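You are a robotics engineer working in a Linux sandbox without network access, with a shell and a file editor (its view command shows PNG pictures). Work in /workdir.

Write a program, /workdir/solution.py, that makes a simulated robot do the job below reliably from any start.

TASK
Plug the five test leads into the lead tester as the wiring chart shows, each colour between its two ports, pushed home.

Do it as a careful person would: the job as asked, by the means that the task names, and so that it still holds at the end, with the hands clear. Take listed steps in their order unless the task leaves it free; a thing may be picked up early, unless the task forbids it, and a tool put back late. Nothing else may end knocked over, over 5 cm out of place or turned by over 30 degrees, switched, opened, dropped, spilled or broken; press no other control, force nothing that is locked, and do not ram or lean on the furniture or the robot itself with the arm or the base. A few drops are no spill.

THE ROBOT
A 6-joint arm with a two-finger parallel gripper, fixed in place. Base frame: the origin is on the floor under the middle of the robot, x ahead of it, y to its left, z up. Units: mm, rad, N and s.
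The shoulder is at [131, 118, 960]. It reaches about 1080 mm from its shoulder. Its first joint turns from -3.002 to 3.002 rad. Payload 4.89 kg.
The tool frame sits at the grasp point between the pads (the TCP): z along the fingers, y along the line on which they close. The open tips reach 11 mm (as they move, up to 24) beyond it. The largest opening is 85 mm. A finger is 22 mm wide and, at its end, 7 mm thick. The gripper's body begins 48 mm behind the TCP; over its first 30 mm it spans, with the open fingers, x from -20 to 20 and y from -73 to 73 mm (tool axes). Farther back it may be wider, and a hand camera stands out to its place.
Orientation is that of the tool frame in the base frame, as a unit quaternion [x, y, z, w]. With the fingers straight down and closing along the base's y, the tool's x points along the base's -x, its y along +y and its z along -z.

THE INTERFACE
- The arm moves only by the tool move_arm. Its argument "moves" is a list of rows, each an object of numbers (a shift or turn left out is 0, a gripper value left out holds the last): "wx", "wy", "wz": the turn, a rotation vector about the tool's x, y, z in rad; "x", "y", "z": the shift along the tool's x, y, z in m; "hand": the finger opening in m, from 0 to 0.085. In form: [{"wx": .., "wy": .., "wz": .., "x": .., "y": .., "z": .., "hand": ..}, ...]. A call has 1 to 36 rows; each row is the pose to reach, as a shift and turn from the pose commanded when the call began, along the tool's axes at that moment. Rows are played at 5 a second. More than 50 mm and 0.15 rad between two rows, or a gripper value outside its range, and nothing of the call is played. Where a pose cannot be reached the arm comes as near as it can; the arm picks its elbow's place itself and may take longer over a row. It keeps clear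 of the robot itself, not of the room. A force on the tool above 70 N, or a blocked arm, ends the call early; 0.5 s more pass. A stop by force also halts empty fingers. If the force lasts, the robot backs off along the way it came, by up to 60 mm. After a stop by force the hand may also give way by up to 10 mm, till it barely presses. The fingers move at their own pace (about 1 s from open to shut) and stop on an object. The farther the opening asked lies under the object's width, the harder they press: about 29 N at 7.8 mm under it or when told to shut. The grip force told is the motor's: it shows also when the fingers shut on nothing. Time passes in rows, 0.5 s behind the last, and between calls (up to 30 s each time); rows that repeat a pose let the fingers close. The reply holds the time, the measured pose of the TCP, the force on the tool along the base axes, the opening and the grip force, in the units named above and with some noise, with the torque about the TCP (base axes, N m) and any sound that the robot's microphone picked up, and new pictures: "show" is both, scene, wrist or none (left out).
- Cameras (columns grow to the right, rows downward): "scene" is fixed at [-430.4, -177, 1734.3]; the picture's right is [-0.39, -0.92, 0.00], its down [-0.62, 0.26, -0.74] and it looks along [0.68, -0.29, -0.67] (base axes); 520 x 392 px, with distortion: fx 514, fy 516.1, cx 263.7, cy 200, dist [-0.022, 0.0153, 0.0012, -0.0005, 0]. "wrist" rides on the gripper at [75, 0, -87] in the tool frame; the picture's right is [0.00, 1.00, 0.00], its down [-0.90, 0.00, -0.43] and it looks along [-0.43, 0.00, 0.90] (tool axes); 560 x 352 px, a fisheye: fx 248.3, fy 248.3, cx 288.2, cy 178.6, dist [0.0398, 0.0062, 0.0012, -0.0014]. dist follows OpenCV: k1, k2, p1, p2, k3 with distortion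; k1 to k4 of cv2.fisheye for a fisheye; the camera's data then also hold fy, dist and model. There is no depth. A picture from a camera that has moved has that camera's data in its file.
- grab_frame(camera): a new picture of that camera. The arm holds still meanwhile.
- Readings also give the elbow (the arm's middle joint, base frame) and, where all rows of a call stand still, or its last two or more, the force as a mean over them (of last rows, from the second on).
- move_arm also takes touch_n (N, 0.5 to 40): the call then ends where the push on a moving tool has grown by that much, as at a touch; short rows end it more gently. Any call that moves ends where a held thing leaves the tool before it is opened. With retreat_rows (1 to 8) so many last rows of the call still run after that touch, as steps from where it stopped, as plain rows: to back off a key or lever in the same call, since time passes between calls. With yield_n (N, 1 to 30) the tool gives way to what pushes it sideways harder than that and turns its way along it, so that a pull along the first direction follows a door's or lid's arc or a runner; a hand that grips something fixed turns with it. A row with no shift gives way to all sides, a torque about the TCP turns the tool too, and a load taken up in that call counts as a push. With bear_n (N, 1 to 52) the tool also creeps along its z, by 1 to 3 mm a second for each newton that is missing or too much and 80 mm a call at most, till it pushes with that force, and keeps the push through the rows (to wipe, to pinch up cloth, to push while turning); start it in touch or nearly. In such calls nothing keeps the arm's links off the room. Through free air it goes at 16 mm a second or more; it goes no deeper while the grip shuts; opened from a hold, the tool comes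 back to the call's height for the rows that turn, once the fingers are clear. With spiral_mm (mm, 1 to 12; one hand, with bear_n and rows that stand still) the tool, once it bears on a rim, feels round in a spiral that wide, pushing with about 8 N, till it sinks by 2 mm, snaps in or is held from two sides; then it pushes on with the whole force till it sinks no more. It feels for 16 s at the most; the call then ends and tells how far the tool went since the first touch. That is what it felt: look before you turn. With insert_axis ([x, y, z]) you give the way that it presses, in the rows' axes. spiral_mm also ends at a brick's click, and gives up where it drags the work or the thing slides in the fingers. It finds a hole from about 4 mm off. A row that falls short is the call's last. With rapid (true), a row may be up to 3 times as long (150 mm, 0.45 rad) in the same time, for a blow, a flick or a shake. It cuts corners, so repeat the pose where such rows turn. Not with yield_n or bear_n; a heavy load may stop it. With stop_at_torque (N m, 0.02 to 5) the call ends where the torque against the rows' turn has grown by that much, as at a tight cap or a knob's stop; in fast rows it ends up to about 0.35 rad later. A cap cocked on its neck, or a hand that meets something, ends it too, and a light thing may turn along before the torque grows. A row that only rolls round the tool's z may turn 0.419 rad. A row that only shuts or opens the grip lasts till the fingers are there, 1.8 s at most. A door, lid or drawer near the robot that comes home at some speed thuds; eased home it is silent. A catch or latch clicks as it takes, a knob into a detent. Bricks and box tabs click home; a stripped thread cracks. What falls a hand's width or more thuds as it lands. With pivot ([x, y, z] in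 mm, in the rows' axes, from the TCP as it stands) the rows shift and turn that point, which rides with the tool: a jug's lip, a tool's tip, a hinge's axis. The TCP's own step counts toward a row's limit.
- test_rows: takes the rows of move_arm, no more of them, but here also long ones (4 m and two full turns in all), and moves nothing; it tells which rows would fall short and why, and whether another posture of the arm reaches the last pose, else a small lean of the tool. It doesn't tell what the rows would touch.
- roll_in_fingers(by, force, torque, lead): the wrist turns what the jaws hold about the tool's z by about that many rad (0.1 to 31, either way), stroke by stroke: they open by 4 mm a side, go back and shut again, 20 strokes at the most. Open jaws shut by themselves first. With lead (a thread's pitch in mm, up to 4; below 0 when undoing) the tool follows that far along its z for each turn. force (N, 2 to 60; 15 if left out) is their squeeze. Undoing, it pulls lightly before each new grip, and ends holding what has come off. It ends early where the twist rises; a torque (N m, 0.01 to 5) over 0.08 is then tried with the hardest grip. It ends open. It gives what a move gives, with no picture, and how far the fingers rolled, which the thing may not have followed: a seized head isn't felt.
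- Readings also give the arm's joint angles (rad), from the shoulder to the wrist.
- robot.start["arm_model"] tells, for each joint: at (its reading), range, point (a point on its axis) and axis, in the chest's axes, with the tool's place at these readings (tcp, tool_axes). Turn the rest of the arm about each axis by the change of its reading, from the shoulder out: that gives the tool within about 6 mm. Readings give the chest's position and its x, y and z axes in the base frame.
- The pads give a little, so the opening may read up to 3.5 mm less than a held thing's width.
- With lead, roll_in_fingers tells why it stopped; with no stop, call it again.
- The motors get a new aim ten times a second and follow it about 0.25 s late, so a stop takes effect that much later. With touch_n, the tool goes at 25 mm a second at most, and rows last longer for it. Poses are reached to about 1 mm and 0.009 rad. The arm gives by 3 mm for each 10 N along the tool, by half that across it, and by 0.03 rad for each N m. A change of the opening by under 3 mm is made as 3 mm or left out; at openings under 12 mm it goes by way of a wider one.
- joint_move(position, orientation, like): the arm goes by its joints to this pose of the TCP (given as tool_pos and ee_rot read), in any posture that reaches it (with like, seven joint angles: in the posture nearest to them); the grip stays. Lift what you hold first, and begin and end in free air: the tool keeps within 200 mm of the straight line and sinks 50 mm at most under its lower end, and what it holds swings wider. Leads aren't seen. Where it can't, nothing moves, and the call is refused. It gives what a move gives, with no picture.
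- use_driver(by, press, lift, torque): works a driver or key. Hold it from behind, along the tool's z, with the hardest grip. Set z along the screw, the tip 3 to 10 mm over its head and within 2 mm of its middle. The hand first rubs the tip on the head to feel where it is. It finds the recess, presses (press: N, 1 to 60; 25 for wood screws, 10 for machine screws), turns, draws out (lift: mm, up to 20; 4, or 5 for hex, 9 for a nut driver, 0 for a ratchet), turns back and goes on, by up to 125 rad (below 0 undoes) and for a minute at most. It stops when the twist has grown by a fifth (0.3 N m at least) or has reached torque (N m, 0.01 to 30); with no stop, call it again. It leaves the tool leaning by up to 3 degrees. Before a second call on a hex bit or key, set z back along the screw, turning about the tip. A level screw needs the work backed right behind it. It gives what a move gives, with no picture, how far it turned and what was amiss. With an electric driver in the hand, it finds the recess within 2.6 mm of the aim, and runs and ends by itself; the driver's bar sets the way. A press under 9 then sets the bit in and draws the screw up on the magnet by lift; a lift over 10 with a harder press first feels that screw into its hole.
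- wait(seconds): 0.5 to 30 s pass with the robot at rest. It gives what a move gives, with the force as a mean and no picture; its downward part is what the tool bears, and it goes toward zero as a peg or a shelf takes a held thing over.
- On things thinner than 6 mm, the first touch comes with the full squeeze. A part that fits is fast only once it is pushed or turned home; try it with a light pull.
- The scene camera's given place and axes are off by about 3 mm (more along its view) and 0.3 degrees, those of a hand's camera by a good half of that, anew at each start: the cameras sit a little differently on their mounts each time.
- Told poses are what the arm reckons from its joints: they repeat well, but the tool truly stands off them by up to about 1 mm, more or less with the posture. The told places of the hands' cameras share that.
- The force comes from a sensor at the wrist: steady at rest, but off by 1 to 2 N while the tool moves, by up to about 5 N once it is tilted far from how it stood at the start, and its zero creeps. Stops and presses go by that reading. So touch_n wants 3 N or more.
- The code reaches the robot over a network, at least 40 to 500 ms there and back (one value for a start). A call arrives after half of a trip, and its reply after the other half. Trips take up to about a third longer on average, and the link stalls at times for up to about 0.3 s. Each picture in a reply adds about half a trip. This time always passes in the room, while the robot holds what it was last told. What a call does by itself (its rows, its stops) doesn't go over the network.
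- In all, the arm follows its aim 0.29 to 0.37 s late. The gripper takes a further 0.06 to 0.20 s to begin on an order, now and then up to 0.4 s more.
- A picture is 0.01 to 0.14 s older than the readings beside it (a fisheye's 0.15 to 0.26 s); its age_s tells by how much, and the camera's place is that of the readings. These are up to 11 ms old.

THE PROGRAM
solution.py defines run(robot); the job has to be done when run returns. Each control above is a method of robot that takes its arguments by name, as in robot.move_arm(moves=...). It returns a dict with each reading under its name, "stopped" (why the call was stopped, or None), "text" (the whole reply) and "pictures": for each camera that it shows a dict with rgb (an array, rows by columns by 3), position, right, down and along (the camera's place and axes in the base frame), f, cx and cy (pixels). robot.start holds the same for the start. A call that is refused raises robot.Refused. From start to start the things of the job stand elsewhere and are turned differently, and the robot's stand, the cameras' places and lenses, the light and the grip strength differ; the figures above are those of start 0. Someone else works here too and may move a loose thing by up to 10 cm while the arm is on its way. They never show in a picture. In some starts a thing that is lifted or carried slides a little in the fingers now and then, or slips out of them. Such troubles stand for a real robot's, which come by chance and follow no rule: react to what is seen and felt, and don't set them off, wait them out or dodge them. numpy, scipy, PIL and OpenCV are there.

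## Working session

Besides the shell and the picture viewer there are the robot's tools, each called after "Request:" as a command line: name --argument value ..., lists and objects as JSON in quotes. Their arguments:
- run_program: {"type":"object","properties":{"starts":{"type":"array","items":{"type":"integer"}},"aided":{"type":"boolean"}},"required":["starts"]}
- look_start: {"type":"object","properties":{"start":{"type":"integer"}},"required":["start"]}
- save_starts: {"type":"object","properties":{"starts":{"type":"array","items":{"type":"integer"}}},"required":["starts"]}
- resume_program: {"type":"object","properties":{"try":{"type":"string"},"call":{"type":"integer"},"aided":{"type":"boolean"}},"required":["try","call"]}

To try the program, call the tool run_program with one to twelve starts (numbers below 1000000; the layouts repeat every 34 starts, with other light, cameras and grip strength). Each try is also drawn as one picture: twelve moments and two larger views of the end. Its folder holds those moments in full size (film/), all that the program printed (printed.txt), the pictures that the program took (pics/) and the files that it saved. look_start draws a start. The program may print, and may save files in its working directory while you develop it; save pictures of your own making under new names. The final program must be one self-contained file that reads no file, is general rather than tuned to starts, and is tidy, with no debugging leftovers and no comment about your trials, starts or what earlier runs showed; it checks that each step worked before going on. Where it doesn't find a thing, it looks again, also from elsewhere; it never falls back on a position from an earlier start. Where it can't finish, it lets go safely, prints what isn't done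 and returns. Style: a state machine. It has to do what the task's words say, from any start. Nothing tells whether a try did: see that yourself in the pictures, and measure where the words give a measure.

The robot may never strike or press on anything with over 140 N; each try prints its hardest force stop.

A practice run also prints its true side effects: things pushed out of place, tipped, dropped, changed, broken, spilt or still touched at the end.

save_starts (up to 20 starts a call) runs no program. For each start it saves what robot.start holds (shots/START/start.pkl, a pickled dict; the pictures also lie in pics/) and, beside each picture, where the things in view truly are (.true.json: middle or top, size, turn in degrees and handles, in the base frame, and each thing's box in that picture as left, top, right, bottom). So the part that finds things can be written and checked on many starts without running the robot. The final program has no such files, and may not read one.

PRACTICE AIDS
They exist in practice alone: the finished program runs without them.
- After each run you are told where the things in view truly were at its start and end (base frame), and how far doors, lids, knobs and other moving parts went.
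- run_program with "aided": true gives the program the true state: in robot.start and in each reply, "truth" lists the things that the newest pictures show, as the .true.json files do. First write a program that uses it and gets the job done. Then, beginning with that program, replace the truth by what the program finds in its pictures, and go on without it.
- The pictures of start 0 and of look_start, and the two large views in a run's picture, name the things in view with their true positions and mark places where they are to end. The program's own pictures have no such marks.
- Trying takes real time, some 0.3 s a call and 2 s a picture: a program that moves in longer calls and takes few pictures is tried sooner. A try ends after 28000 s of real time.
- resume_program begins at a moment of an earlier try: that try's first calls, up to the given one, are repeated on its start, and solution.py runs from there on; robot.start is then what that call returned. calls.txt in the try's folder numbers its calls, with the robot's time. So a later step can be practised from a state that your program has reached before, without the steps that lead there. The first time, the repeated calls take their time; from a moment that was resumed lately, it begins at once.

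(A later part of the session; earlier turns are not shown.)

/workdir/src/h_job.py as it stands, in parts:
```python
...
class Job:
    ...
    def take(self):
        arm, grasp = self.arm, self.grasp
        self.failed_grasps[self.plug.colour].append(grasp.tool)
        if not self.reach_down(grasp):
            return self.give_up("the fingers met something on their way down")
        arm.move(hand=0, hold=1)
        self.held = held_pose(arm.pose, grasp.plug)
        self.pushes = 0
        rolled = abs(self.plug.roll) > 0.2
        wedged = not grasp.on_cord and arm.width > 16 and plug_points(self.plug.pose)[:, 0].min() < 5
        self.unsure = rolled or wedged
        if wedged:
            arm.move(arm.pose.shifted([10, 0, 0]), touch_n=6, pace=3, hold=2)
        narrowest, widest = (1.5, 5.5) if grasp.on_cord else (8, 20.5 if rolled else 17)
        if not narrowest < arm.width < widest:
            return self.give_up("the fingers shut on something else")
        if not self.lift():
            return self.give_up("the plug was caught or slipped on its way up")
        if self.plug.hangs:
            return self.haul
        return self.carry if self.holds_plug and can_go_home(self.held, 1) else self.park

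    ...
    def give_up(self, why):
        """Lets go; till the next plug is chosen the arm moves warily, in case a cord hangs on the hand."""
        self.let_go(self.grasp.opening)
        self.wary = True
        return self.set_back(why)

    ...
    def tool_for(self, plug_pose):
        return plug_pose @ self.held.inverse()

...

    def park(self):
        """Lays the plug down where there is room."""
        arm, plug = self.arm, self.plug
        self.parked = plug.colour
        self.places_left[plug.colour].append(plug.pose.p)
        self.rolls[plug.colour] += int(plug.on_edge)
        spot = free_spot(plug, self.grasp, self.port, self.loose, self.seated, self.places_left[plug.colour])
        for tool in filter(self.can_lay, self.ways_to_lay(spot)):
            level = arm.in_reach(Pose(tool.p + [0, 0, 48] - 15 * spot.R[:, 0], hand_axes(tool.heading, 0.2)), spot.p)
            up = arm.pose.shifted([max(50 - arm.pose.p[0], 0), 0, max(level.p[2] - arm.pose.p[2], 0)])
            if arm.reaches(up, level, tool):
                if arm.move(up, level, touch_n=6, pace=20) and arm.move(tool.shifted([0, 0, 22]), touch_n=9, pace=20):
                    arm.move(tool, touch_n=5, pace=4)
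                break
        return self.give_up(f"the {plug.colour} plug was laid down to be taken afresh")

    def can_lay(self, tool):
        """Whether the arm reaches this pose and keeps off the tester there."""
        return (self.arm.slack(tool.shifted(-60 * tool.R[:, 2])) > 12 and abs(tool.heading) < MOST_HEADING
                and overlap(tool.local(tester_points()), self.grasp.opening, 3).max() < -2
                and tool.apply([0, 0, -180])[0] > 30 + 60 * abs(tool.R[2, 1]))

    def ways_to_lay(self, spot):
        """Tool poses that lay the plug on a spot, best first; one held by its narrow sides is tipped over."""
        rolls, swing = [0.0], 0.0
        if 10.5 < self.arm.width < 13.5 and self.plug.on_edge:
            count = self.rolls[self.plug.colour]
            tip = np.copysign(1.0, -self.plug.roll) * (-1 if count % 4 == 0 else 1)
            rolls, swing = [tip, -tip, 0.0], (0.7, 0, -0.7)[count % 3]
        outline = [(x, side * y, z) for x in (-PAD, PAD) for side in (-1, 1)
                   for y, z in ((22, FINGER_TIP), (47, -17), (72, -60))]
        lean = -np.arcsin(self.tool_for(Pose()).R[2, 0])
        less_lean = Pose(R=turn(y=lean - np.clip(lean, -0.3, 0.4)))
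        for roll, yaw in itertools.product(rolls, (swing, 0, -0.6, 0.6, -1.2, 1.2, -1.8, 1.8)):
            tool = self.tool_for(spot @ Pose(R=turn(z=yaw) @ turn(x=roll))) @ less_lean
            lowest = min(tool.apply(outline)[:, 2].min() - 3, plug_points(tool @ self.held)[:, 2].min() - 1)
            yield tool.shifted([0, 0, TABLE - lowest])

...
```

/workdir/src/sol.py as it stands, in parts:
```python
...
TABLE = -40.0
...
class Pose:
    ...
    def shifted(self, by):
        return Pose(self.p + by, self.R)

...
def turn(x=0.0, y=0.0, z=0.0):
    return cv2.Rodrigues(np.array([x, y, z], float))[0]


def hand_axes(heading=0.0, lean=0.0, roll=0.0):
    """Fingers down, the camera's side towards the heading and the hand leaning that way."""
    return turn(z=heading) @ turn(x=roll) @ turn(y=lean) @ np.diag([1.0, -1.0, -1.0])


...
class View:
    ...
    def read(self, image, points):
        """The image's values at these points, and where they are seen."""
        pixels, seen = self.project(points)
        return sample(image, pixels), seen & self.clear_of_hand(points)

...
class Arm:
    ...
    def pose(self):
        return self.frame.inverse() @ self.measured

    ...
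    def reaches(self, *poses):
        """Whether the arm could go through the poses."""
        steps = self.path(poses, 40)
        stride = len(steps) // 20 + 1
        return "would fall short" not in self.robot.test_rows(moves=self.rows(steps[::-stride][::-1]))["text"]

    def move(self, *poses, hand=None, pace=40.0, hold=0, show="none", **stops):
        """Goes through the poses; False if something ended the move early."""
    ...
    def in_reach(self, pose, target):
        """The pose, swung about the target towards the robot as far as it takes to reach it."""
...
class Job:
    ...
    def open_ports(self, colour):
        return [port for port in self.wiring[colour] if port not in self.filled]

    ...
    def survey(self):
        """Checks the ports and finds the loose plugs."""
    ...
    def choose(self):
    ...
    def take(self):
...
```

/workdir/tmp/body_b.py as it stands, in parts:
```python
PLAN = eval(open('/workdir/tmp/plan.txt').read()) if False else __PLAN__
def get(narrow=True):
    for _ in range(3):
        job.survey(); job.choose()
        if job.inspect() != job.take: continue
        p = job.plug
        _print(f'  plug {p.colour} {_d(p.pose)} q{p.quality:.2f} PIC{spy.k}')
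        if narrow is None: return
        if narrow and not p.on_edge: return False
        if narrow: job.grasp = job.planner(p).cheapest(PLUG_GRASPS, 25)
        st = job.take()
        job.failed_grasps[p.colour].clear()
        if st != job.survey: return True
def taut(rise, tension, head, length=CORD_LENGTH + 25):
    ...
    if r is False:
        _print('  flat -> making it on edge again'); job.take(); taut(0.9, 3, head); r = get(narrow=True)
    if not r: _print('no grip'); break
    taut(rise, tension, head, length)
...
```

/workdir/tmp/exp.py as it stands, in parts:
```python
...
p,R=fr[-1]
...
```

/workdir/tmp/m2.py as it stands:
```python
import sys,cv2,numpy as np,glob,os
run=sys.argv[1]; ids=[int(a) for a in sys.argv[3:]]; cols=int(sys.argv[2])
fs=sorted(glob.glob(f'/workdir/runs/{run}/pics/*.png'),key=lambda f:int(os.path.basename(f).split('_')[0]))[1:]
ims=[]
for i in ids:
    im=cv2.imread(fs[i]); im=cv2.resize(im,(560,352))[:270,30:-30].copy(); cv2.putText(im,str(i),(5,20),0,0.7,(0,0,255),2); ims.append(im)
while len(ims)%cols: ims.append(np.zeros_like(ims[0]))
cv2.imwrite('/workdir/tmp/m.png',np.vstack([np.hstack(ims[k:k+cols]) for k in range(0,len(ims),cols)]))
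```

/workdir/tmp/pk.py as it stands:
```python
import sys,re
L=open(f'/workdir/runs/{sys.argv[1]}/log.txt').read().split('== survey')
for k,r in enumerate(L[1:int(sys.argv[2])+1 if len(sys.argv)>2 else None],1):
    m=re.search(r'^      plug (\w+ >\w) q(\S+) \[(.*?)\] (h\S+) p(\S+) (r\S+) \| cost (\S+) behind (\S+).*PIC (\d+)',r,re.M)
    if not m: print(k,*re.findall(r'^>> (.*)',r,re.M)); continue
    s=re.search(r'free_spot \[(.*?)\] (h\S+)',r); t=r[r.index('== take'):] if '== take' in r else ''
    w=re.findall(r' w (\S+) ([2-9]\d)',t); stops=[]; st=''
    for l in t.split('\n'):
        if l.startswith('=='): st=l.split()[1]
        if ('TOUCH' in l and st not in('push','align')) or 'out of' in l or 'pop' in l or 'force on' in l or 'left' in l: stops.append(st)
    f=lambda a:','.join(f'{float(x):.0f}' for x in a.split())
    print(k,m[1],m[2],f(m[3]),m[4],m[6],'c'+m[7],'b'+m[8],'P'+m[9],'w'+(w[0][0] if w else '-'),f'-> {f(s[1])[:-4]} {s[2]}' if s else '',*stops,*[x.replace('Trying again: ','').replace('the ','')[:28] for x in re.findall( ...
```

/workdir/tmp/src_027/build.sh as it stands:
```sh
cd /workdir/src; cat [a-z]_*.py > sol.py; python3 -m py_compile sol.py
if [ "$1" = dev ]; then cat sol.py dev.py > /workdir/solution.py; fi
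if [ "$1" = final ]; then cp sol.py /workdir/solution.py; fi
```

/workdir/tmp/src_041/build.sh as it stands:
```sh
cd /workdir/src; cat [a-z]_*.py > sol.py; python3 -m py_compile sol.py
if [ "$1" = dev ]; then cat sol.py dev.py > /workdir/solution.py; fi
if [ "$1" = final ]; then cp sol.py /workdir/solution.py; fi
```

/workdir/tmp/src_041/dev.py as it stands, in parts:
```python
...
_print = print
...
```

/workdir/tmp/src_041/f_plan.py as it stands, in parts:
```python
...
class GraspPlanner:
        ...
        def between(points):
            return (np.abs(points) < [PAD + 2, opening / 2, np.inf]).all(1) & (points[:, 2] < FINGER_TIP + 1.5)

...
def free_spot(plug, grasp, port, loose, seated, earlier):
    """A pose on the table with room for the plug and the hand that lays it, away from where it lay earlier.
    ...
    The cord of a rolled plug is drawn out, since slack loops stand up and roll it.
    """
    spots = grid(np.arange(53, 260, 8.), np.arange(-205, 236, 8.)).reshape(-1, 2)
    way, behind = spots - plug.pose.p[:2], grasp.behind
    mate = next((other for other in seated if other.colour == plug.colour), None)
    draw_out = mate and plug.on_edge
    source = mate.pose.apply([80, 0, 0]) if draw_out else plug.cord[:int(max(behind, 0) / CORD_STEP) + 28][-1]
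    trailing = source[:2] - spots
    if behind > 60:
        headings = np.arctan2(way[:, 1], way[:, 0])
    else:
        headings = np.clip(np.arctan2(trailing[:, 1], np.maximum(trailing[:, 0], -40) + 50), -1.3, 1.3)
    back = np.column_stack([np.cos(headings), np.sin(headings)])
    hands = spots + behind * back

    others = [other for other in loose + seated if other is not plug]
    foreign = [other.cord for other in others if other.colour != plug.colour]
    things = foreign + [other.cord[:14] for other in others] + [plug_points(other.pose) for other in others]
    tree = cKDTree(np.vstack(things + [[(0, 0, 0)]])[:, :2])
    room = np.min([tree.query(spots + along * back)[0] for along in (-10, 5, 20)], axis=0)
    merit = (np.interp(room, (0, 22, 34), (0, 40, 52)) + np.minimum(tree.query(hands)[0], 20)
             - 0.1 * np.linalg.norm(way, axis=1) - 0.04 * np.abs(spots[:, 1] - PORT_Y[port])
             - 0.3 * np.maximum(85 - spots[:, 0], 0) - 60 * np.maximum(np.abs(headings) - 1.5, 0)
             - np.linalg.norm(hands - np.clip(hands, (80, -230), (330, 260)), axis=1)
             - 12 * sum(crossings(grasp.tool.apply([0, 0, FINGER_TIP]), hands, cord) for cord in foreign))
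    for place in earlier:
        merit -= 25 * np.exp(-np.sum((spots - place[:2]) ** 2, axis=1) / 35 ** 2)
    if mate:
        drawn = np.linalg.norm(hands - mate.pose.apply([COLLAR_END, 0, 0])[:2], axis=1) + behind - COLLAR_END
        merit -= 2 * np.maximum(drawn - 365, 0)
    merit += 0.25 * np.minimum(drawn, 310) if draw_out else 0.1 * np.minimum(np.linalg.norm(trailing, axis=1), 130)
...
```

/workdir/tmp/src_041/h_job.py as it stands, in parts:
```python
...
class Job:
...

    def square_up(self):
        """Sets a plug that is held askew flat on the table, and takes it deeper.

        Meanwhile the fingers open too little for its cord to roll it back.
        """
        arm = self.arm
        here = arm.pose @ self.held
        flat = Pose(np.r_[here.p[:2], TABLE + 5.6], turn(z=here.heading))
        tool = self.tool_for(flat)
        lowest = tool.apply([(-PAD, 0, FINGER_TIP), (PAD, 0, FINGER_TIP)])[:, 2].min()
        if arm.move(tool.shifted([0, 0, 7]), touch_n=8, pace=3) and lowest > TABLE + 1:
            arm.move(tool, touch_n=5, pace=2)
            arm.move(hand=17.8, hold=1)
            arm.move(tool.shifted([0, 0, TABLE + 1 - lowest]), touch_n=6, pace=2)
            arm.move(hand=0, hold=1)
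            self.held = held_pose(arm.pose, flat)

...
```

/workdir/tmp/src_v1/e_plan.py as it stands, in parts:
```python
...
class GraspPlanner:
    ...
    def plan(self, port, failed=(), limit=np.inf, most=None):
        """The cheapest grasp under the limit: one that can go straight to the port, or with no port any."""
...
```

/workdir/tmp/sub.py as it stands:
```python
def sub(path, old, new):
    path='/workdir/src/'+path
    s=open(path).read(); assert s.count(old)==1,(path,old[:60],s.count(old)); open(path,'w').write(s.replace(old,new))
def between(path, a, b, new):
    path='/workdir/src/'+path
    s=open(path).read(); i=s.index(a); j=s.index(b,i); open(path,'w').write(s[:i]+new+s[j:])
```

```bash
cd /workdir/tmp; python3 - <<'EOF'
s=open('body_b.py').read()
s=s.replace("""        _print('  flat -> making it on edge again'); job.take(); taut(0.9, 3, head); r = get(narrow=True)
""","""        _print('  flat'); return
""")
s=s.replace("PLAN = eval(open('/workdir/tmp/plan.txt').read()) if False else __PLAN__","PLAN = __PLAN__")
s=s.replace("job.survey(); job.choose()\n","job.survey(); job.choose()\n        job.plug = max(job.loose, key=lambda p: abs(p.roll)); job.port = job.open_ports(job.plug.colour)[0]\n")
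open('body_b.py','w').write(s)
EOF
cat > mk.sh <<'EOF'
sed "s/__PLAN__/$1/" body_b.py > body_x.py; python3 exp.py $2 body_x.py
EOF
sh mk.sh "[(1.2,3,2.15,330),(1.2,3,2.15,330),(0.9,3,2.15,465),(0.9,3,2.15,465),(1.3,3,2.15,465)]" 044_start1106
```

```text
2.5
```

Request:
resume_program --try "044_start1106" --call 646

```text
start 1106: the program ran to its end; ended at 2370 s after 52 calls; force stops 0; side effects: none; picture: runs/046_start1106/film.png
truly, at the start (base frame, mm): yellow test lead middle [573.0, -475.0, 743.0]; yellow lead plug middle [577.0, -597.0, 746.0], turned 171.0 degrees; yellow lead plug middle [531.0, -590.0, 746.0], turned 171.0 degrees; blue test lead middle [702.0, -470.0, 743.0]; blue lead plug middle [706.0, -591.0, 746.0], turned 171.0 degrees; blue lead plug middle [660.0, -584.0, 746.0], turned 171.0 degrees; red test lead middle [418.0, -381.0, 743.0]; red lead plug middle [427.0, -503.0, 746.0], turned 173.0 degrees; red lead plug middle [381.0, -497.0, 746.0], turned 173.0 degrees; green test lead middle [467.0, -478.0, 743.0]; green lead plug middle [450.0, -598.0, 746.0], turned 162.0 degrees; green lead plug middle [406.0, -584.0, 746.0], turned 162.0 degrees; black test lead middle [195.0, -479.0, 743.0]; black lead plug middle [256.0, -585.0, 746.0], turned -161.0 degrees; black lead plug middle [212.0, -600.0, 746.0], turned -161.0 degrees; red lock tub middle [110.0, -452.0, 751.0], turned 180.0 degrees
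truly, at the end (base frame, mm): yellow test lead middle [538.0, -535.0, 760.0]; yellow lead plug middle [683.0, -623.0, 780.0], turned -180.0 degrees; yellow lead plug middle [399.0, -623.0, 780.0], turned 180.0 degrees; blue test lead middle [506.0, -525.0, 765.0]; blue lead plug middle [353.0, -416.0, 747.0], turned 86.0 degrees; blue lead plug middle [638.0, -622.0, 780.0], turned -177.0 degrees; red test lead middle [501.0, -528.0, 759.0]; red lead plug middle [443.0, -623.0, 780.0], turned -180.0 degrees; red lead plug middle [595.0, -623.0, 780.0], turned -180.0 degrees; green test lead middle [416.0, -530.0, 760.0]; green lead plug middle [551.0, -622.0, 780.0], turned -180.0 degrees; green lead plug middle [267.0, -622.0, 780.0], turned 180.0 degrees; black test lead middle [424.0, -521.0, 760.0]; black lead plug middle [355.0, -622.0, 780.0], turned 180.0 degrees; black lead plug middle [506.0, -622.0, 780.0], turned -177.0 degrees; red lock tub middle [110.0, -452.0, 751.0], turned 180.0 degrees
  plug blue [152.1 196.6 -29.9] h-68 p0.5 r65 q0.76 PIC33
   w12.0 rise 1.2 ok True L 324.0 F [-0.7 -0.5 -1.3] toolh -123
  plug blue [216.8 122.2 -32. ] h-94 p-0.4 r11 q0.79 PIC39
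  flat
```

```bash
cd /workdir/tmp; sh mk.sh "[(1.2,3,2.15,330),(1.2,3,2.15,330),(0.9,3,2.15,465),(0.9,3,2.15,465),(1.3,3,2.15,465)]" 044_start1088
```

```text
-0.4000000000000057
```

Request:
resume_program --try "044_start1088" --call 248

```text
start 1088: the program ran to its end; ended at 1253 s after 124 calls; force stops 0; side effects: none; picture: runs/047_start1088/film.png
truly, at the start (base frame, mm): yellow test lead middle [453.0, -448.0, 743.0]; yellow lead plug middle [531.0, -541.0, 746.0], turned -151.0 degrees; yellow lead plug middle [491.0, -563.0, 746.0], turned -151.0 degrees; blue test lead middle [591.0, -413.0, 743.0]; blue lead plug middle [632.0, -527.0, 746.0], turned -171.0 degrees; blue lead plug middle [586.0, -534.0, 746.0], turned -171.0 degrees; red test lead middle [315.0, -522.0, 743.0]; red lead plug middle [363.0, -634.0, 746.0], turned -168.0 degrees; red lead plug middle [318.0, -644.0, 746.0], turned -168.0 degrees; green test lead middle [510.0, -537.0, 745.0]; green lead plug middle [541.0, -653.0, 746.0], turned -177.0 degrees; green lead plug middle [495.0, -655.0, 746.0], turned -177.0 degrees; black test lead middle [226.0, -538.0, 743.0]; black lead plug middle [259.0, -655.0, 746.0], turned -175.0 degrees; black lead plug middle [213.0, -659.0, 746.0], turned -175.0 degrees
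truly, at the end (base frame, mm): yellow test lead middle [479.0, -580.0, 763.0]; yellow lead plug middle [633.0, -672.0, 780.0], turned -180.0 degrees; yellow lead plug middle [349.0, -672.0, 780.0], turned 180.0 degrees; blue test lead middle [425.0, -602.0, 773.0]; blue lead plug middle [261.0, -672.0, 780.0], turned 178.0 degrees; blue lead plug middle [589.0, -672.0, 780.0], turned -179.0 degrees; red test lead middle [466.0, -565.0, 758.0]; red lead plug middle [640.0, -485.0, 750.0], turned -40.0 degrees; red lead plug middle [393.0, -672.0, 780.0], turned 180.0 degrees; green test lead middle [372.0, -596.0, 774.0]; green lead plug middle [219.0, -671.0, 780.0], turned 173.0 degrees; green lead plug middle [501.0, -672.0, 780.0], turned 180.0 degrees; black test lead middle [390.0, -580.0, 765.0]; black lead plug middle [305.0, -672.0, 780.0], turned 180.0 degrees; black lead plug middle [457.0, -672.0, 780.0], turned -180.0 degrees
  plug red [252.  146.5 -31.1] h-101 p10.7 r88 q0.78 PIC33
   w12.0 rise 1.2 ok True L 323.0 F [-0.5  1.3 -3. ] toolh 123
  plug red [ 210.1 -216.6  -30.7] h86 p0.7 r48 q0.80 PIC39
   w12.4 rise 1.2 ok True L 323.0 F [-1.  -0.4 -1.8] toolh 123
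  plug red [ 209.2 -222.9  -32.7] h108 p-0.8 r88 q0.72 PIC45
   w12.0 rise 0.9 ok True L 342.0 F [-1.6  1.7 -1.9] toolh 123
  plug red [ 205.1 -222.3  -32.2] h109 p0.9 r88 q0.75 PIC51
   w12.0 rise 0.9 ok True L 340.0 F [-0.8  1.3 -2.4] toolh 123
  plug red [ 203.6 -217.7  -33. ] h112 p2.0 r88 q0.65 PIC57
   w12.0 rise 1.3 ok True L 356.0 F [-0.8  0.5 -3. ] toolh 123
  plug red [ 195.6 -215.4  -29.6] h125 p6.8 r64 q0.79 PIC63
```

```bash
cd /workdir/tmp; python3 m2.py 047_start1088 3 29 32 35 44 47 62; cp m.png m1.png; python3 m2.py 044_start1088 3 62 65 70 73 201 204; python3 -c "
import cv2,numpy as np
cv2.imwrite('m.png',np.vstack([cv2.imread('m1.png'),cv2.imread('m.png')]))"
```

```text
Traceback (most recent call last):
  File "/workdir/tmp/m2.py", line 6, in <module>
    im=cv2.imread(fs[i]); im=cv2.resize(im,(560,352))[:270,30:-30].copy(); cv2.putText(im,str(i),(5,20),0,0.7,(0,0,255),2); ims.append(im)
                  ~~^^^
IndexError: list index out of range
```

View /workdir/tmp/m.png

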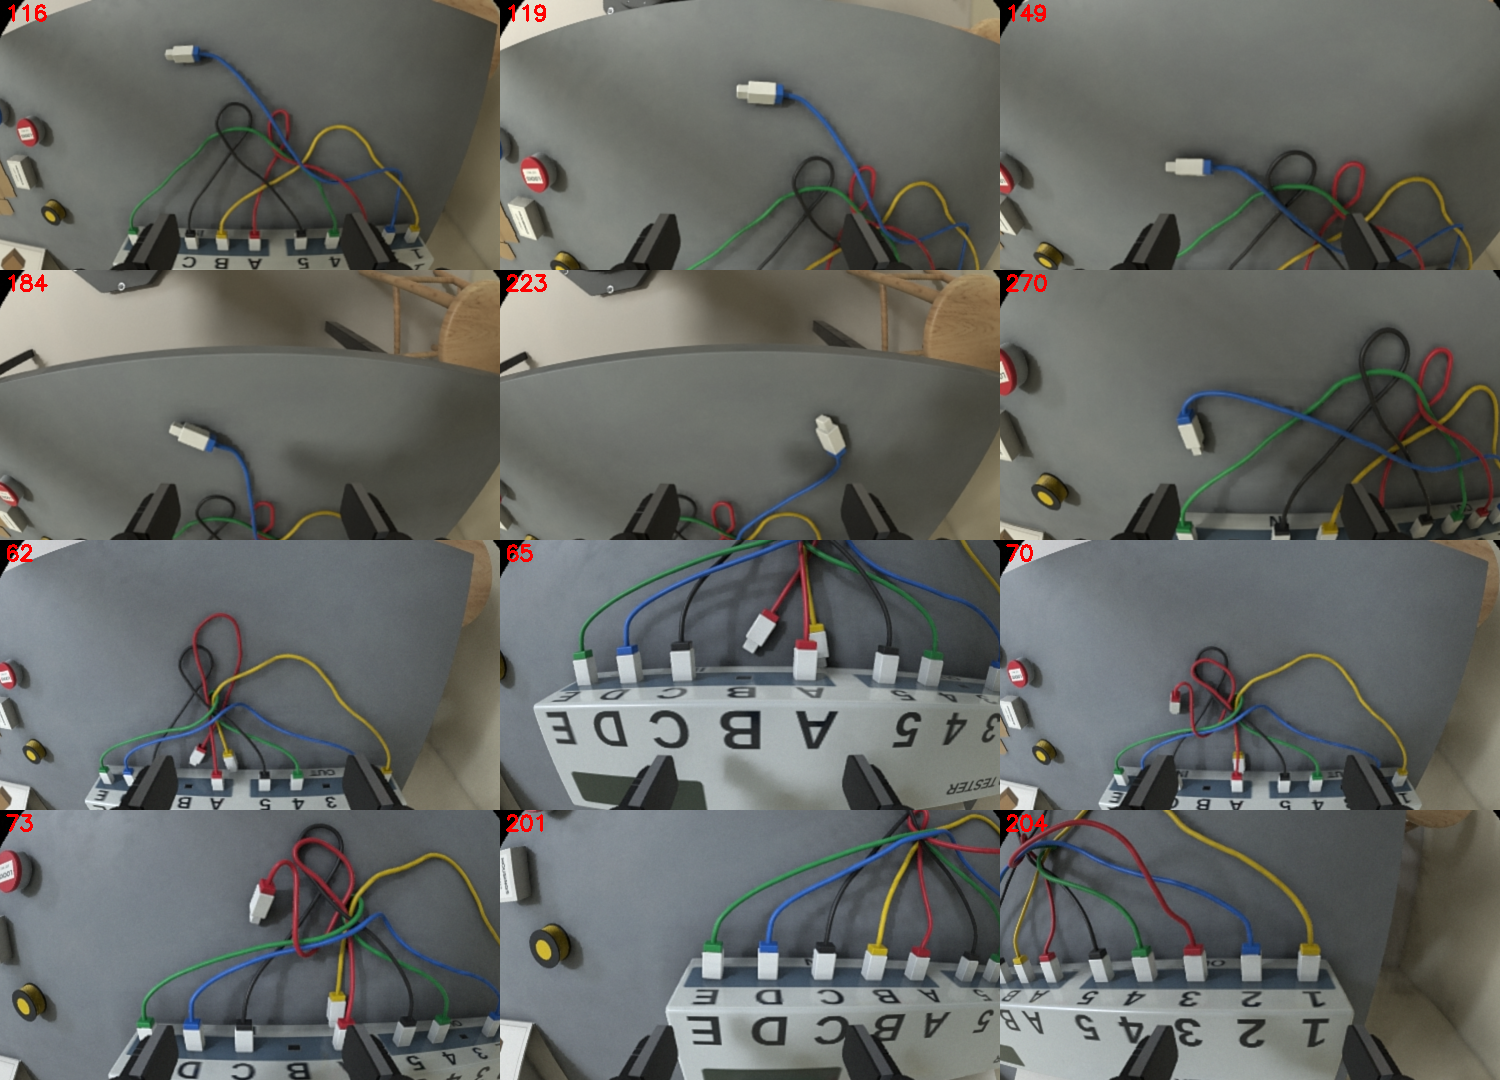

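```bash
cd /workdir/tmp; sed -n 322,352p ../runs/044_start1088/log.txt | cut -c1-190; grep ports ../runs/044_start1088/log.txt | sed -n '7,16p' | cut -c1-140; ls ../runs/047_start1088/pics | head -4; ls ../runs/047_start1088/pics/*.png | wc -l
```

```text
   #147 t457.8 [56.2 50.9  0.7] F [ 0.9  0.  -0.6] w 26.8 0.1  
   #148 t459.4 [ 49.4  53.6 -11.6] F [1.5 0.7 0.3] w 26.8 0.1  
   #149 t461.0 [ 49.4  53.6 -11.4] F [ 0.3 -0.1  0.3] w 15.2 29.0  
   #150 t464.1 [60.2 54.8 20.5] F [-0.6 -1.  -1. ] w 15.2 28.6  
== carry (call 150)
   #151 t474.2 [  91.5 -119.9   71.1] F [ 0.1 -0.1 -0.1] w 15.2 29.1  
== align (call 151)
   #152 t476.0 [  59.5 -130.1   28.5] F [ 0.1 -0.6  0. ] w 15.2 29.1 PIC 67 
      fit_held q0.45 moved [-0.13 -0.71  0.09 -0.18 -0.07 -0.7 ]
      held [-8.1  0.  29.8] h1 p-29.2 r0 depth -19.3 
== push (call 152)
   #153 t478.3 [  44.  -120.6   22.1] F [ 0.2 -0.7 -0. ] w 15.2 28.8  
   #154 t480.9 [  39.7 -120.7   22.6] F [ 1.7 -0.3  0.3] w 15.2 28.6  stopped in row 9: TOUCH; the commanded pose now li
   #155 t482.7 [  54.1 -119.8   22.2] F [-0.1 -0.5  0.2] w 15.2 28.7  
      held [-8.1  0.  29.8] h1 p-29.2 r0 depth -13.7 
== align (call 155)
   #156 t484.3 [  63.3 -134.2   25.5] F [ 0.1  0.1 -0.3] w 15.2 28.4  
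   #157 t488.8 [  40.4 -134.3   25.8] F [ 1.1 -0.2 -0.3] w 15.2 28.7  stopped in row 19: TOUCH; the commanded pose now l
   #158 t490.4 [  60.3 -130.1   29.3] F [ 0.1 -0.5 -0.1] w 15.2 28.9 PIC 68 
      fit_held q0.46 moved [ 0.37  0.38 -2.27 -0.02 -9.96  0.07]
      held [-6.7 -0.  31.7] h1 p-39.2 r0 depth -20.8 
== park (call 158)
      free_spot [133. 115. -34.] h-74 p0.0 r0
   #160 t502.4 [134.6 105.5  44.4] F [-0.7 -0.2 -0.3] w 15.2 28.6  
   #161 t504.4 [138.5  90.9  18. ] F [ 0.1 -0.2 -0.4] w 15.2 28.4  
   #162 t506.4 [138.4  90.8  -3.7] F [-0.3  0.2  0.4] w 15.2 29.0  
   #163 t507.9 [138.4  90.8  -3.6] F [ 0.3 -0.1 -0.3] w 26.8 0.1  
   #164 t512.5 [143.4  72.3  87.4] F [-0.4 -0.1 -0.9] w 27.2 0.0  
>> Trying again: the red plug was laid down to be taken afresh
== survey (call 164)
   #165 t518.3 [ 84.5 150.3 149.8] F [ 0.1  0.1 -0.4] w 84.8 0.0 PIC 69 
      ports 1:-0.5/0.80 4:-0.4/0.77 5:-0.5/0.69 A:-0.1/0.79 C:-0.4/0.72 E:-0.6/0.67
      ports 1:-0.2/0.73 2:-0.3/0.82 4:-0.1/0.77 5:-0.4/0.70 A:-0.1/0.78 C:-0.2/0.70 E:-0.6/0.76
      ports 1:0.0/0.77 2:0.1/0.72 4:-0.1/0.76 5:-0.3/0.70 A:-0.0/0.75 C:-0.3/0.70 D:-0.5/0.79 E:-0.8/0.70
      ports 1:-0.2/0.75 2:-0.2/0.79 4:-0.4/0.78 5:-0.5/0.71 A:-0.2/0.78 C:-0.2/0.71 D:-0.3/0.81 E:-0.5/0.71
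      ports 1:-0.0/0.70 2:-0.0/0.79 4:0.1/0.78 5:-0.0/0.72 A:0.0/0.77 C:0.1/0.69 D:-0.1/0.77 E:-0.1/0.76
      ports 1:-0.2/0.77 2:-0.2/0.69 4:-0.3/0.75 5:-0.4/0.70 A:0.3/0.73 C:0.0/0.78 D:-0.1/0.80 E:-0.2/0.71
      ports 1:-0.6/0.76 2:-0.6/0.78 4:-0.3/0.78 5:-0.4/0.71 A:0.0/0.78 C:-0.0/0.73 D:0.0/0.80 E:-0.3/0.67
      ports 1:-0.3/0.71 2:-0.1/0.80 4:-0.0/0.76 5:-0.3/0.71 A:2.2/0.70 B:0.1/0.71 C:-0.0/0.72 D:0.1/0.75 E:-0.2/0.72
      ports 1:-0.4/0.80 2:-0.3/0.72 4:-0.4/0.77 5:-0.3/0.71 A:0.0/0.74 B:-0.1/0.74 C:-0.0/0.74 D:-0.1/0.79 E:-0.1/0.70
      ports 1:-0.3/0.77 2:-0.1/0.78 4:-0.0/0.74 5:-0.2/0.69 A:0.2/0.79 B:0.2/0.75 C:-0.1/0.73 D:-0.0/0.75 E:0.0/0.67
298_wrist.json
298_wrist.png
299_wrist.json
299_wrist.png
63
```

```bash
cd /workdir/tmp; python3 m2.py 047_start1088 3 27 30 39 42 57 60
```

```text
(no output)
```

View /workdir/tmp/m.png

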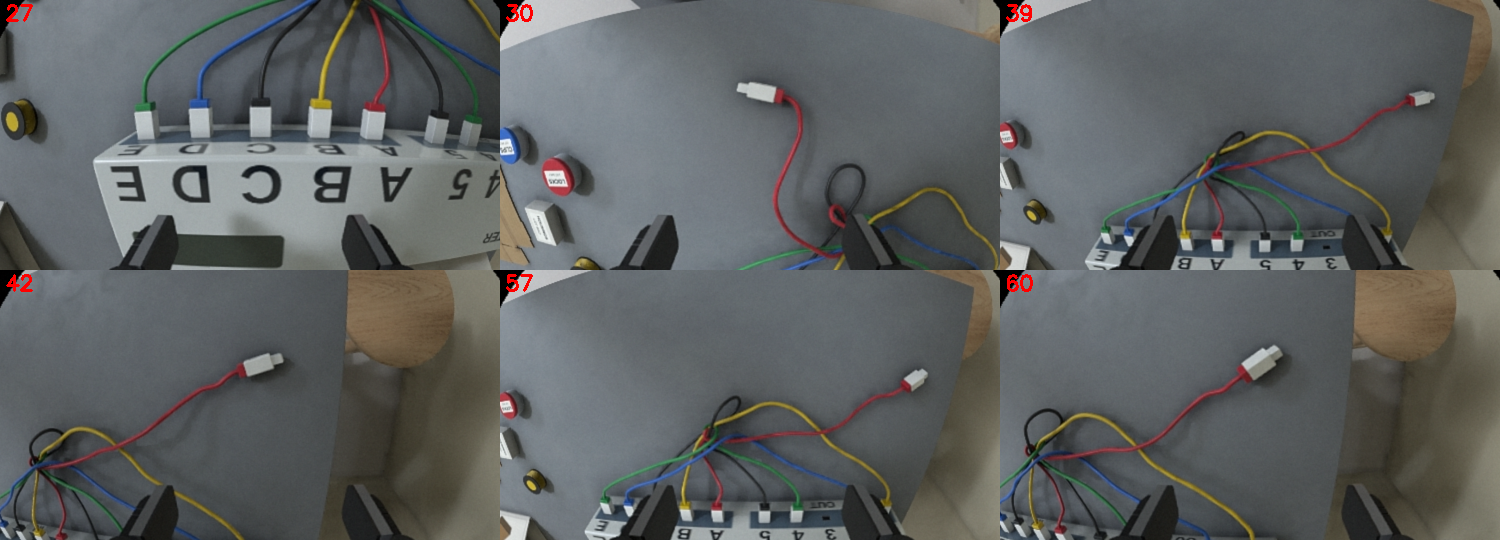

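```bash
cd /workdir/tmp; cp -r ../src src_044; cat > ed.py <<'EOF'
from sub import *
between('h_job.py', '    def park(self):', '    def can_lay(self', '''    def park(self):
        """Lays the plug down where there is room."""
        arm, plug = self.arm, self.plug
        self.parked = plug.colour
        self.places_left[plug.colour].append(plug.pose.p)
        self.rolls[plug.colour] += int(plug.on_edge)
        spot = free_spot(plug, self.grasp, self.port, self.loose, self.seated, self.places_left[plug.colour])
        for tool in filter(self.can_lay, self.ways_to_lay(spot)):
            level = arm.in_reach(Pose(tool.p + [0, 0, 48] - 15 * spot.R[:, 0], hand_axes(tool.heading, 0.2)), spot.p)
            up = arm.pose.shifted([max(50 - arm.pose.p[0], 0), 0, max(level.p[2] - arm.pose.p[2], 0)])
            if arm.reaches(up, level, tool):
                if arm.move(up, touch_n=6, pace=20):
                    self.dangle(level.shifted(spot.R @ [110, 0, 0]))
                if arm.move(level, touch_n=6, pace=20) and arm.move(tool.shifted([0, 0, 22]), touch_n=9, pace=20):
                    arm.move(tool, touch_n=5, pace=4)
                break
        return self.give_up(f"the {plug.colour} plug was laid down to be taken afresh")

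    @property
    def holds_edgewise(self):
        return self.plug.on_edge and 10.5 < self.arm.width < 13.5

    def dangle(self, over):
        """Lets the cord hang from a plug that is held edgewise: the bend which it keeps then lays the plug flat."""
        top = self.arm.in_reach(Pose(np.r_[over.p[:2], 270], over.R), over.p)
        if self.holds_edgewise and self.arm.reaches(top):
            self.arm.move(top, touch_n=3, pace=20)

''')
sub('h_job.py', '''        rolls, swing = [0.0], 0.0
        if 10.5 < self.arm.width < 13.5 and self.plug.on_edge:
            count = self.rolls[self.plug.colour]
            tip = np.copysign(1.0, -self.plug.roll) * (-1 if count % 4 == 0 else 1)
            rolls, swing = [tip, -tip, 0.0], (0.7, 0, -0.7)[count % 3]
''', '''        rolls = [0.0]
        if self.holds_edgewise:
            tip = np.copysign(1.0, -self.plug.roll) * (-1 if self.rolls[self.plug.colour] % 4 == 0 else 1)
            rolls = [tip, 0.6 * tip, -tip, 0.0]
''')
sub('h_job.py', '''        for roll, yaw in itertools.product(rolls, (swing, 0, -0.6, 0.6, -1.2, 1.2, -1.8, 1.8)):''',
'''        for yaw, roll in itertools.product((0, -0.6, 0.6, -1.2, 1.2, -1.8, 1.8), rolls):''')
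sub('f_plan.py', '''    if behind > 60:
        headings = np.arctan2(way[:, 1], way[:, 0])
''', '''    if behind > 60:
        headings = np.arctan2(way[:, 1], way[:, 0])
    elif plug.on_edge:
        headings = np.arctan2(trailing[:, 1], trailing[:, 0])
''')
sub('f_plan.py', "- 60 * np.maximum(np.abs(headings) - 1.5, 0)", "- 60 * np.maximum(np.abs(headings) - most_heading, 0)")
sub('f_plan.py', '''    hands = spots + behind * back
''', '''    hands = spots + behind * back
    most_heading = 2.0 if plug.on_edge else 1.5
''')
EOF
python3 ed.py; cd ../src; sh build.sh; cd ../tmp; python3 exp.py 044_start1106
```

```text
2.5
```

Request:
resume_program --try "044_start1106" --call 126

```text
start 1106: the program ran to its end; ended at 876 s after 178 calls; force stops 0; side effects: none; picture: runs/048_start1106/film.png
truly, at the start (base frame, mm): yellow test lead middle [573.0, -475.0, 743.0]; yellow lead plug middle [577.0, -597.0, 746.0], turned 171.0 degrees; yellow lead plug middle [531.0, -590.0, 746.0], turned 171.0 degrees; blue test lead middle [702.0, -470.0, 743.0]; blue lead plug middle [706.0, -591.0, 746.0], turned 171.0 degrees; blue lead plug middle [660.0, -584.0, 746.0], turned 171.0 degrees; red test lead middle [418.0, -381.0, 743.0]; red lead plug middle [427.0, -503.0, 746.0], turned 173.0 degrees; red lead plug middle [381.0, -497.0, 746.0], turned 173.0 degrees; green test lead middle [467.0, -478.0, 743.0]; green lead plug middle [450.0, -598.0, 746.0], turned 162.0 degrees; green lead plug middle [406.0, -584.0, 746.0], turned 162.0 degrees; black test lead middle [195.0, -479.0, 743.0]; black lead plug middle [256.0, -585.0, 746.0], turned -161.0 degrees; black lead plug middle [212.0, -600.0, 746.0], turned -161.0 degrees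; red lock tub middle [110.0, -452.0, 751.0], turned 180.0 degrees
truly, at the end (base frame, mm): yellow test lead middle [536.0, -537.0, 762.0]; yellow lead plug middle [683.0, -622.0, 780.0], turned -180.0 degrees; yellow lead plug middle [399.0, -623.0, 780.0], turned -180.0 degrees; blue test lead middle [477.0, -544.0, 770.0]; blue lead plug middle [311.0, -623.0, 780.0], turned 0.0 degrees; blue lead plug middle [639.0, -623.0, 780.0], turned -180.0 degrees; red test lead middle [504.0, -530.0, 759.0]; red lead plug middle [443.0, -623.0, 780.0], turned 180.0 degrees; red lead plug middle [595.0, -623.0, 780.0], turned 180.0 degrees; green test lead middle [414.0, -530.0, 760.0]; green lead plug middle [551.0, -623.0, 780.0], turned -180.0 degrees; green lead plug middle [267.0, -622.0, 780.0], turned 180.0 degrees; black test lead middle [431.0, -521.0, 762.0]; black lead plug middle [355.0, -622.0, 780.0], turned 180.0 degrees; black lead plug middle [507.0, -622.0, 780.0], turned -180.0 degrees; wiring chart middle [505.0, -839.0, 873.0], turned 178.0 degrees
red plug was laid down to be taken afresh; plug was caught or slipped on its way up; red plug was laid down to be taken afresh; All five leads are plugged in.
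survey 9 search 0 take 8 align 5 push 5 park 2 press 2 pics 86 cpu 35
```

```bash
cd /workdir/tmp; python3 pk.py 048_start1106 | cut -c1-130; python3 exp.py 044_start1088
```

```text
1 yellow >B 0.74 42,-57,-33 h-4 r-1 c0.0 b7.5 P21 w15.1  The yellow plug is in port B
2 blue >D 0.69 94,158,-27 h-123 r-27 c0.1 b7.5 P28 w15.1  The blue plug is in port D.
3 red >A 0.80 14,38,-34 h-54 r1 c5.5 b98 P35 w3.6 -> 117,43 h3 park park park
4 red >A 0.81 42,19,-33 h-50 r0 c2.6 b10.5 P41 w15.1  take plug was caught or slipped o
5 green >4 0.75 45,-28,-34 h15 r1 c0.8 b7.5 P47 w15.1  The green plug is in port 4.
6 black >5 0.75 30,265,-33 h-28 r2 c1.3 b7.5 P54 w15.1  The black plug is in port 5.
7 red >A 0.83 19,14,-33 h-43 r2 c3.8 b33 P61 w3.1 -> 61,27 h-53
8 red >A 0.81 47,24,-33 h-57 r0 c4.3 b10.5 P67 w15.1  The red plug is in port A.
9 All five leads are plugged in.
-0.4000000000000057
```

Request:
resume_program --try "044_start1088" --call 164

```text
start 1088: the program ran to its end; ended at 1081 s after 169 calls; force stops 0; side effects: none; picture: runs/049_start1088/film.png
truly, at the start (base frame, mm): yellow test lead middle [453.0, -448.0, 743.0]; yellow lead plug middle [531.0, -541.0, 746.0], turned -151.0 degrees; yellow lead plug middle [491.0, -563.0, 746.0], turned -151.0 degrees; blue test lead middle [591.0, -413.0, 743.0]; blue lead plug middle [632.0, -527.0, 746.0], turned -171.0 degrees; blue lead plug middle [586.0, -534.0, 746.0], turned -171.0 degrees; red test lead middle [315.0, -522.0, 743.0]; red lead plug middle [363.0, -634.0, 746.0], turned -168.0 degrees; red lead plug middle [318.0, -644.0, 746.0], turned -168.0 degrees; green test lead middle [510.0, -537.0, 745.0]; green lead plug middle [541.0, -653.0, 746.0], turned -177.0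 degrees; green lead plug middle [495.0, -655.0, 746.0], turned -177.0 degrees; black test lead middle [226.0, -538.0, 743.0]; black lead plug middle [259.0, -655.0, 746.0], turned -175.0 degrees; black lead plug middle [213.0, -659.0, 746.0], turned -175.0 degrees
truly, at the end (base frame, mm): yellow test lead middle [482.0, -581.0, 758.0]; yellow lead plug middle [633.0, -672.0, 780.0], turned -180.0 degrees; yellow lead plug middle [349.0, -672.0, 780.0], turned 180.0 degrees; blue test lead middle [424.0, -600.0, 773.0]; blue lead plug middle [261.0, -672.0, 780.0], turned 179.0 degrees; blue lead plug middle [589.0, -672.0, 780.0], turned -180.0 degrees; red test lead middle [433.0, -587.0, 777.0]; red lead plug middle [545.0, -673.0, 780.0], turned 0.0 degrees; red lead plug middle [393.0, -672.0, 780.0], turned -180.0 degrees; green test lead middle [366.0, -600.0, 773.0]; green lead plug middle [217.0, -672.0, 780.0], turned 179.0 degrees; green lead plug middle [501.0, -672.0, 780.0], turned -180.0 degrees; black test lead middle [376.0, -573.0, 763.0]; black lead plug middle [305.0, -672.0, 780.0], turned 180.0 degrees; black lead plug middle [457.0, -673.0, 780.0], turned -180.0 degrees; wiring chart middle [416.0, -913.0, 873.0], turned 180.0 degrees
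red plug was laid down to be taken afresh; red plug was laid down to be taken afresh; red plug was laid down to be taken afresh; red plug was laid down to be taken afresh; red plug was laid down to be taken afresh; All five leads are plugged in.
survey 8 search 0 take 7 align 2 push 2 park 5 press 1 pics 79 cpu 24
```

```bash
cd /workdir/tmp; python3 pk.py 049_start1088 | cut -c1-130; python3 exp.py 027_start1049
```

```text
1 red >3 0.76 121,106,-27 h-21 r-73 c0.0 b4 P30 w12.0 -> 181,235 h-114
2 yellow >B 0.76 26,48,-34 h-5 r-2 c1.6 b10.5 P36 w0.0  The yellow plug is in port B
3 red >3 0.72 172,234,-26 h-90 r78 c0.0 b4 P43 w12.0 -> 229,235 h-123
4 red >3 0.68 221,214,-27 h-121 r87 c0.0 b4 P49 w12.0 -> 253,235 h-128
5 red >3 0.71 243,213,-29 h-128 r89 c0.0 b4 P55 w12.0 -> 197,-205 h114
6 red >3 0.76 152,-152,-34 h153 r-0 c0.0 b4 P61 w14.8 -> 213,-125 h74
7 red >3 0.78 187,-146,-34 h127 r0 c0.6 b7.5 P67 w15.2  The red plug is in port 3.
8 All five leads are plugged in.
-0.7000000000000028
```

Request:
resume_program --try "027_start1049" --call 164

```text
start 1049: the program ran to its end; ended at 919 s after 132 calls; force stops 0; side effects: none; picture: runs/050_start1049/film.png
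truly, at the start (base frame, mm): yellow test lead middle [569.0, -524.0, 743.0]; yellow lead plug middle [608.0, -640.0, 746.0], turned -172.0 degrees; yellow lead plug middle [563.0, -646.0, 746.0], turned -172.0 degrees; blue test lead middle [761.0, -481.0, 741.0]; blue lead plug middle [710.0, -592.0, 746.0], turned 144.0 degrees; blue lead plug middle [673.0, -565.0, 746.0], turned 144.0 degrees; red test lead middle [404.0, -471.0, 743.0]; red lead plug middle [395.0, -593.0, 746.0], turned 165.0 degrees; red lead plug middle [350.0, -581.0, 746.0], turned 165.0 degrees; green test lead middle [469.0, -541.0, 743.0]; green lead plug middle [468.0, -662.0, 746.0], turned 169.0 degrees; green lead plug middle [423.0, -654.0, 746.0], turned 169.0 degrees; black test lead middle [213.0, -511.0, 743.0]; black lead plug middle [263.0, -623.0, 746.0], turned -167.0 degrees; black lead plug middle [218.0, -633.0, 746.0], turned -167.0 degrees
truly, at the end (base frame, mm): yellow test lead middle [537.0, -580.0, 761.0]; yellow lead plug middle [683.0, -672.0, 780.0], turned -180.0 degrees; yellow lead plug middle [399.0, -672.0, 780.0], turned 180.0 degrees; blue test lead middle [475.0, -616.0, 772.0]; blue lead plug middle [311.0, -672.0, 780.0], turned -179.0 degrees; blue lead plug middle [639.0, -672.0, 780.0], turned -180.0 degrees; red test lead middle [504.0, -564.0, 759.0]; red lead plug middle [595.0, -673.0, 780.0], turned -180.0 degrees; red lead plug middle [443.0, -672.0, 780.0], turned 180.0 degrees; green test lead middle [413.0, -589.0, 771.0]; green lead plug middle [551.0, -673.0, 780.0], turned 0.0 degrees; green lead plug middle [267.0, -672.0, 780.0], turned 180.0 degrees; black test lead middle [429.0, -572.0, 763.0]; black lead plug middle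 [355.0, -672.0, 780.0], turned 180.0 degrees; black lead plug middle [507.0, -673.0, 780.0], turned -180.0 degrees; wiring chart middle [401.0, -906.0, 873.0], turned -177.0 degrees
fingers met something on their way down; green plug was laid down to be taken afresh; green plug was laid down to be taken afresh; All five leads are plugged in.
survey 7 search 0 take 6 align 3 push 3 park 2 press 0 pics 67 cpu 19
```

```bash
cd /workdir/tmp; python3 pk.py 050_start1049 | cut -c1-130
```

```text
1 blue >D 0.75 64,-249,-34 h22 r-1 c0.0 b7.5 P27 w14.8  The blue plug is in port D.
2 green >4 0.76 53,164,-28 h-23 r-69 c2.9 b4 P34 w0.0  take fingers met something on the
3 green >4 0.75 53,164,-28 h-23 r-68 c2.7 b53 P40 w3.0 -> 245,-77 h119
4 green >4 0.69 218,-4,-31 h72 r-63 c0.0 b4 P46 w11.8 -> 221,-93 h114
5 black >5 0.69 46,261,-35 h-29 r-1 c0.0 b7.5 P52 w14.8  The black plug is in port 5.
6 green >4 0.75 210,-84,-31 h86 r-12 c0.0 b7.5 P59 w15.5  The green plug is in port 4.
7 All five leads are plugged in.
```

```bash
cd /workdir/tmp; grep "== survey" ../runs/044_start1088/log.txt | sed -n '26,30p' | tr '\n' ' '; cat > ed.py <<'EOF'
from sub import *
sub('h_job.py', '''        narrowest, widest = (1.5, 5.5)''', '''        if rolled and 15.4 < arm.width < 18:
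            self.square_up()
        narrowest, widest = (1.5, 5.5)''')
sub('h_job.py', '''    @property
    def holds_plug(self):''', '''    def square_up(self):
        """Presses a plug that is held askew flat onto the table, which turns it square between the pads."""
        here = self.arm.pose @ self.held
        tool = self.tool_for(Pose(np.r_[here.p[:2], TABLE + 5.6], turn(z=here.heading)))
        if self.arm.move(tool.shifted([0, 0, 7]), touch_n=8, pace=3):
            self.arm.move(tool.shifted([0, 0, -8]), touch_n=16, pace=1.5)

    @property
    def holds_plug(self):''')
EOF
python3 ed.py; cd ../src; sh build.sh; cd ../tmp; python3 exp.py 044_start1088
```

```text
== survey (call 435) == survey (call 446) == survey (call 462) == survey (call 478) == survey (call 494) -0.4000000000000057
```

Request:
resume_program --try "044_start1088" --call 462

```text
start 1088: the program ran to its end; ended at 2483 s after 235 calls; force stops 0; side effects: none; picture: runs/051_start1088/film.png
truly, at the start (base frame, mm): yellow test lead middle [453.0, -448.0, 743.0]; yellow lead plug middle [531.0, -541.0, 746.0], turned -151.0 degrees; yellow lead plug middle [491.0, -563.0, 746.0], turned -151.0 degrees; blue test lead middle [591.0, -413.0, 743.0]; blue lead plug middle [632.0, -527.0, 746.0], turned -171.0 degrees; blue lead plug middle [586.0, -534.0, 746.0], turned -171.0 degrees; red test lead middle [315.0, -522.0, 743.0]; red lead plug middle [363.0, -634.0, 746.0], turned -168.0 degrees; red lead plug middle [318.0, -644.0, 746.0], turned -168.0 degrees; green test lead middle [510.0, -537.0, 745.0]; green lead plug middle [541.0, -653.0, 746.0], turned -177.0 degrees; green lead plug middle [495.0, -655.0, 746.0], turned -177.0 degrees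; black test lead middle [226.0, -538.0, 743.0]; black lead plug middle [259.0, -655.0, 746.0], turned -175.0 degrees; black lead plug middle [213.0, -659.0, 746.0], turned -175.0 degrees
truly, at the end (base frame, mm): yellow test lead middle [480.0, -581.0, 758.0]; yellow lead plug middle [633.0, -672.0, 780.0], turned -180.0 degrees; yellow lead plug middle [349.0, -672.0, 780.0], turned 179.0 degrees; blue test lead middle [422.0, -600.0, 768.0]; blue lead plug middle [261.0, -672.0, 780.0], turned 180.0 degrees; blue lead plug middle [589.0, -672.0, 780.0], turned -179.0 degrees; red test lead middle [447.0, -587.0, 773.0]; red lead plug middle [545.0, -673.0, 780.0], turned 180.0 degrees; red lead plug middle [393.0, -672.0, 780.0], turned 180.0 degrees; green test lead middle [367.0, -595.0, 770.0]; green lead plug middle [217.0, -673.0, 780.0], turned 180.0 degrees; green lead plug middle [501.0, -672.0, 780.0], turned -180.0 degrees; black test lead middle [383.0, -574.0, 762.0]; black lead plug middle [305.0, -672.0, 780.0], turned 180.0 degrees; black lead plug middle [457.0, -672.0, 780.0], turned -180.0 degrees; wiring chart middle [416.0, -913.0, 873.0], turned 180.0 degrees
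truly, parts that move: sample box inner wall turns from 90 (shut) to 0 (open) degrees: 0 at the start, 0 to 0 on the way, 0 at the end
red plug was laid down to be taken afresh; red plug was laid down to be taken afresh; red plug was laid down to be taken afresh; red plug was laid down to be taken afresh; red plug was laid down to be taken afresh; red plug was laid down to be taken afresh; red plug was laid down to be taken afresh; red plug was laid down to be taken afresh; red plug was laid down to be taken afresh; All five leads are plugged in.
survey 11 search 1 take 10 align 1 push 1 park 9 press 1 pics 103 cpu 32
```

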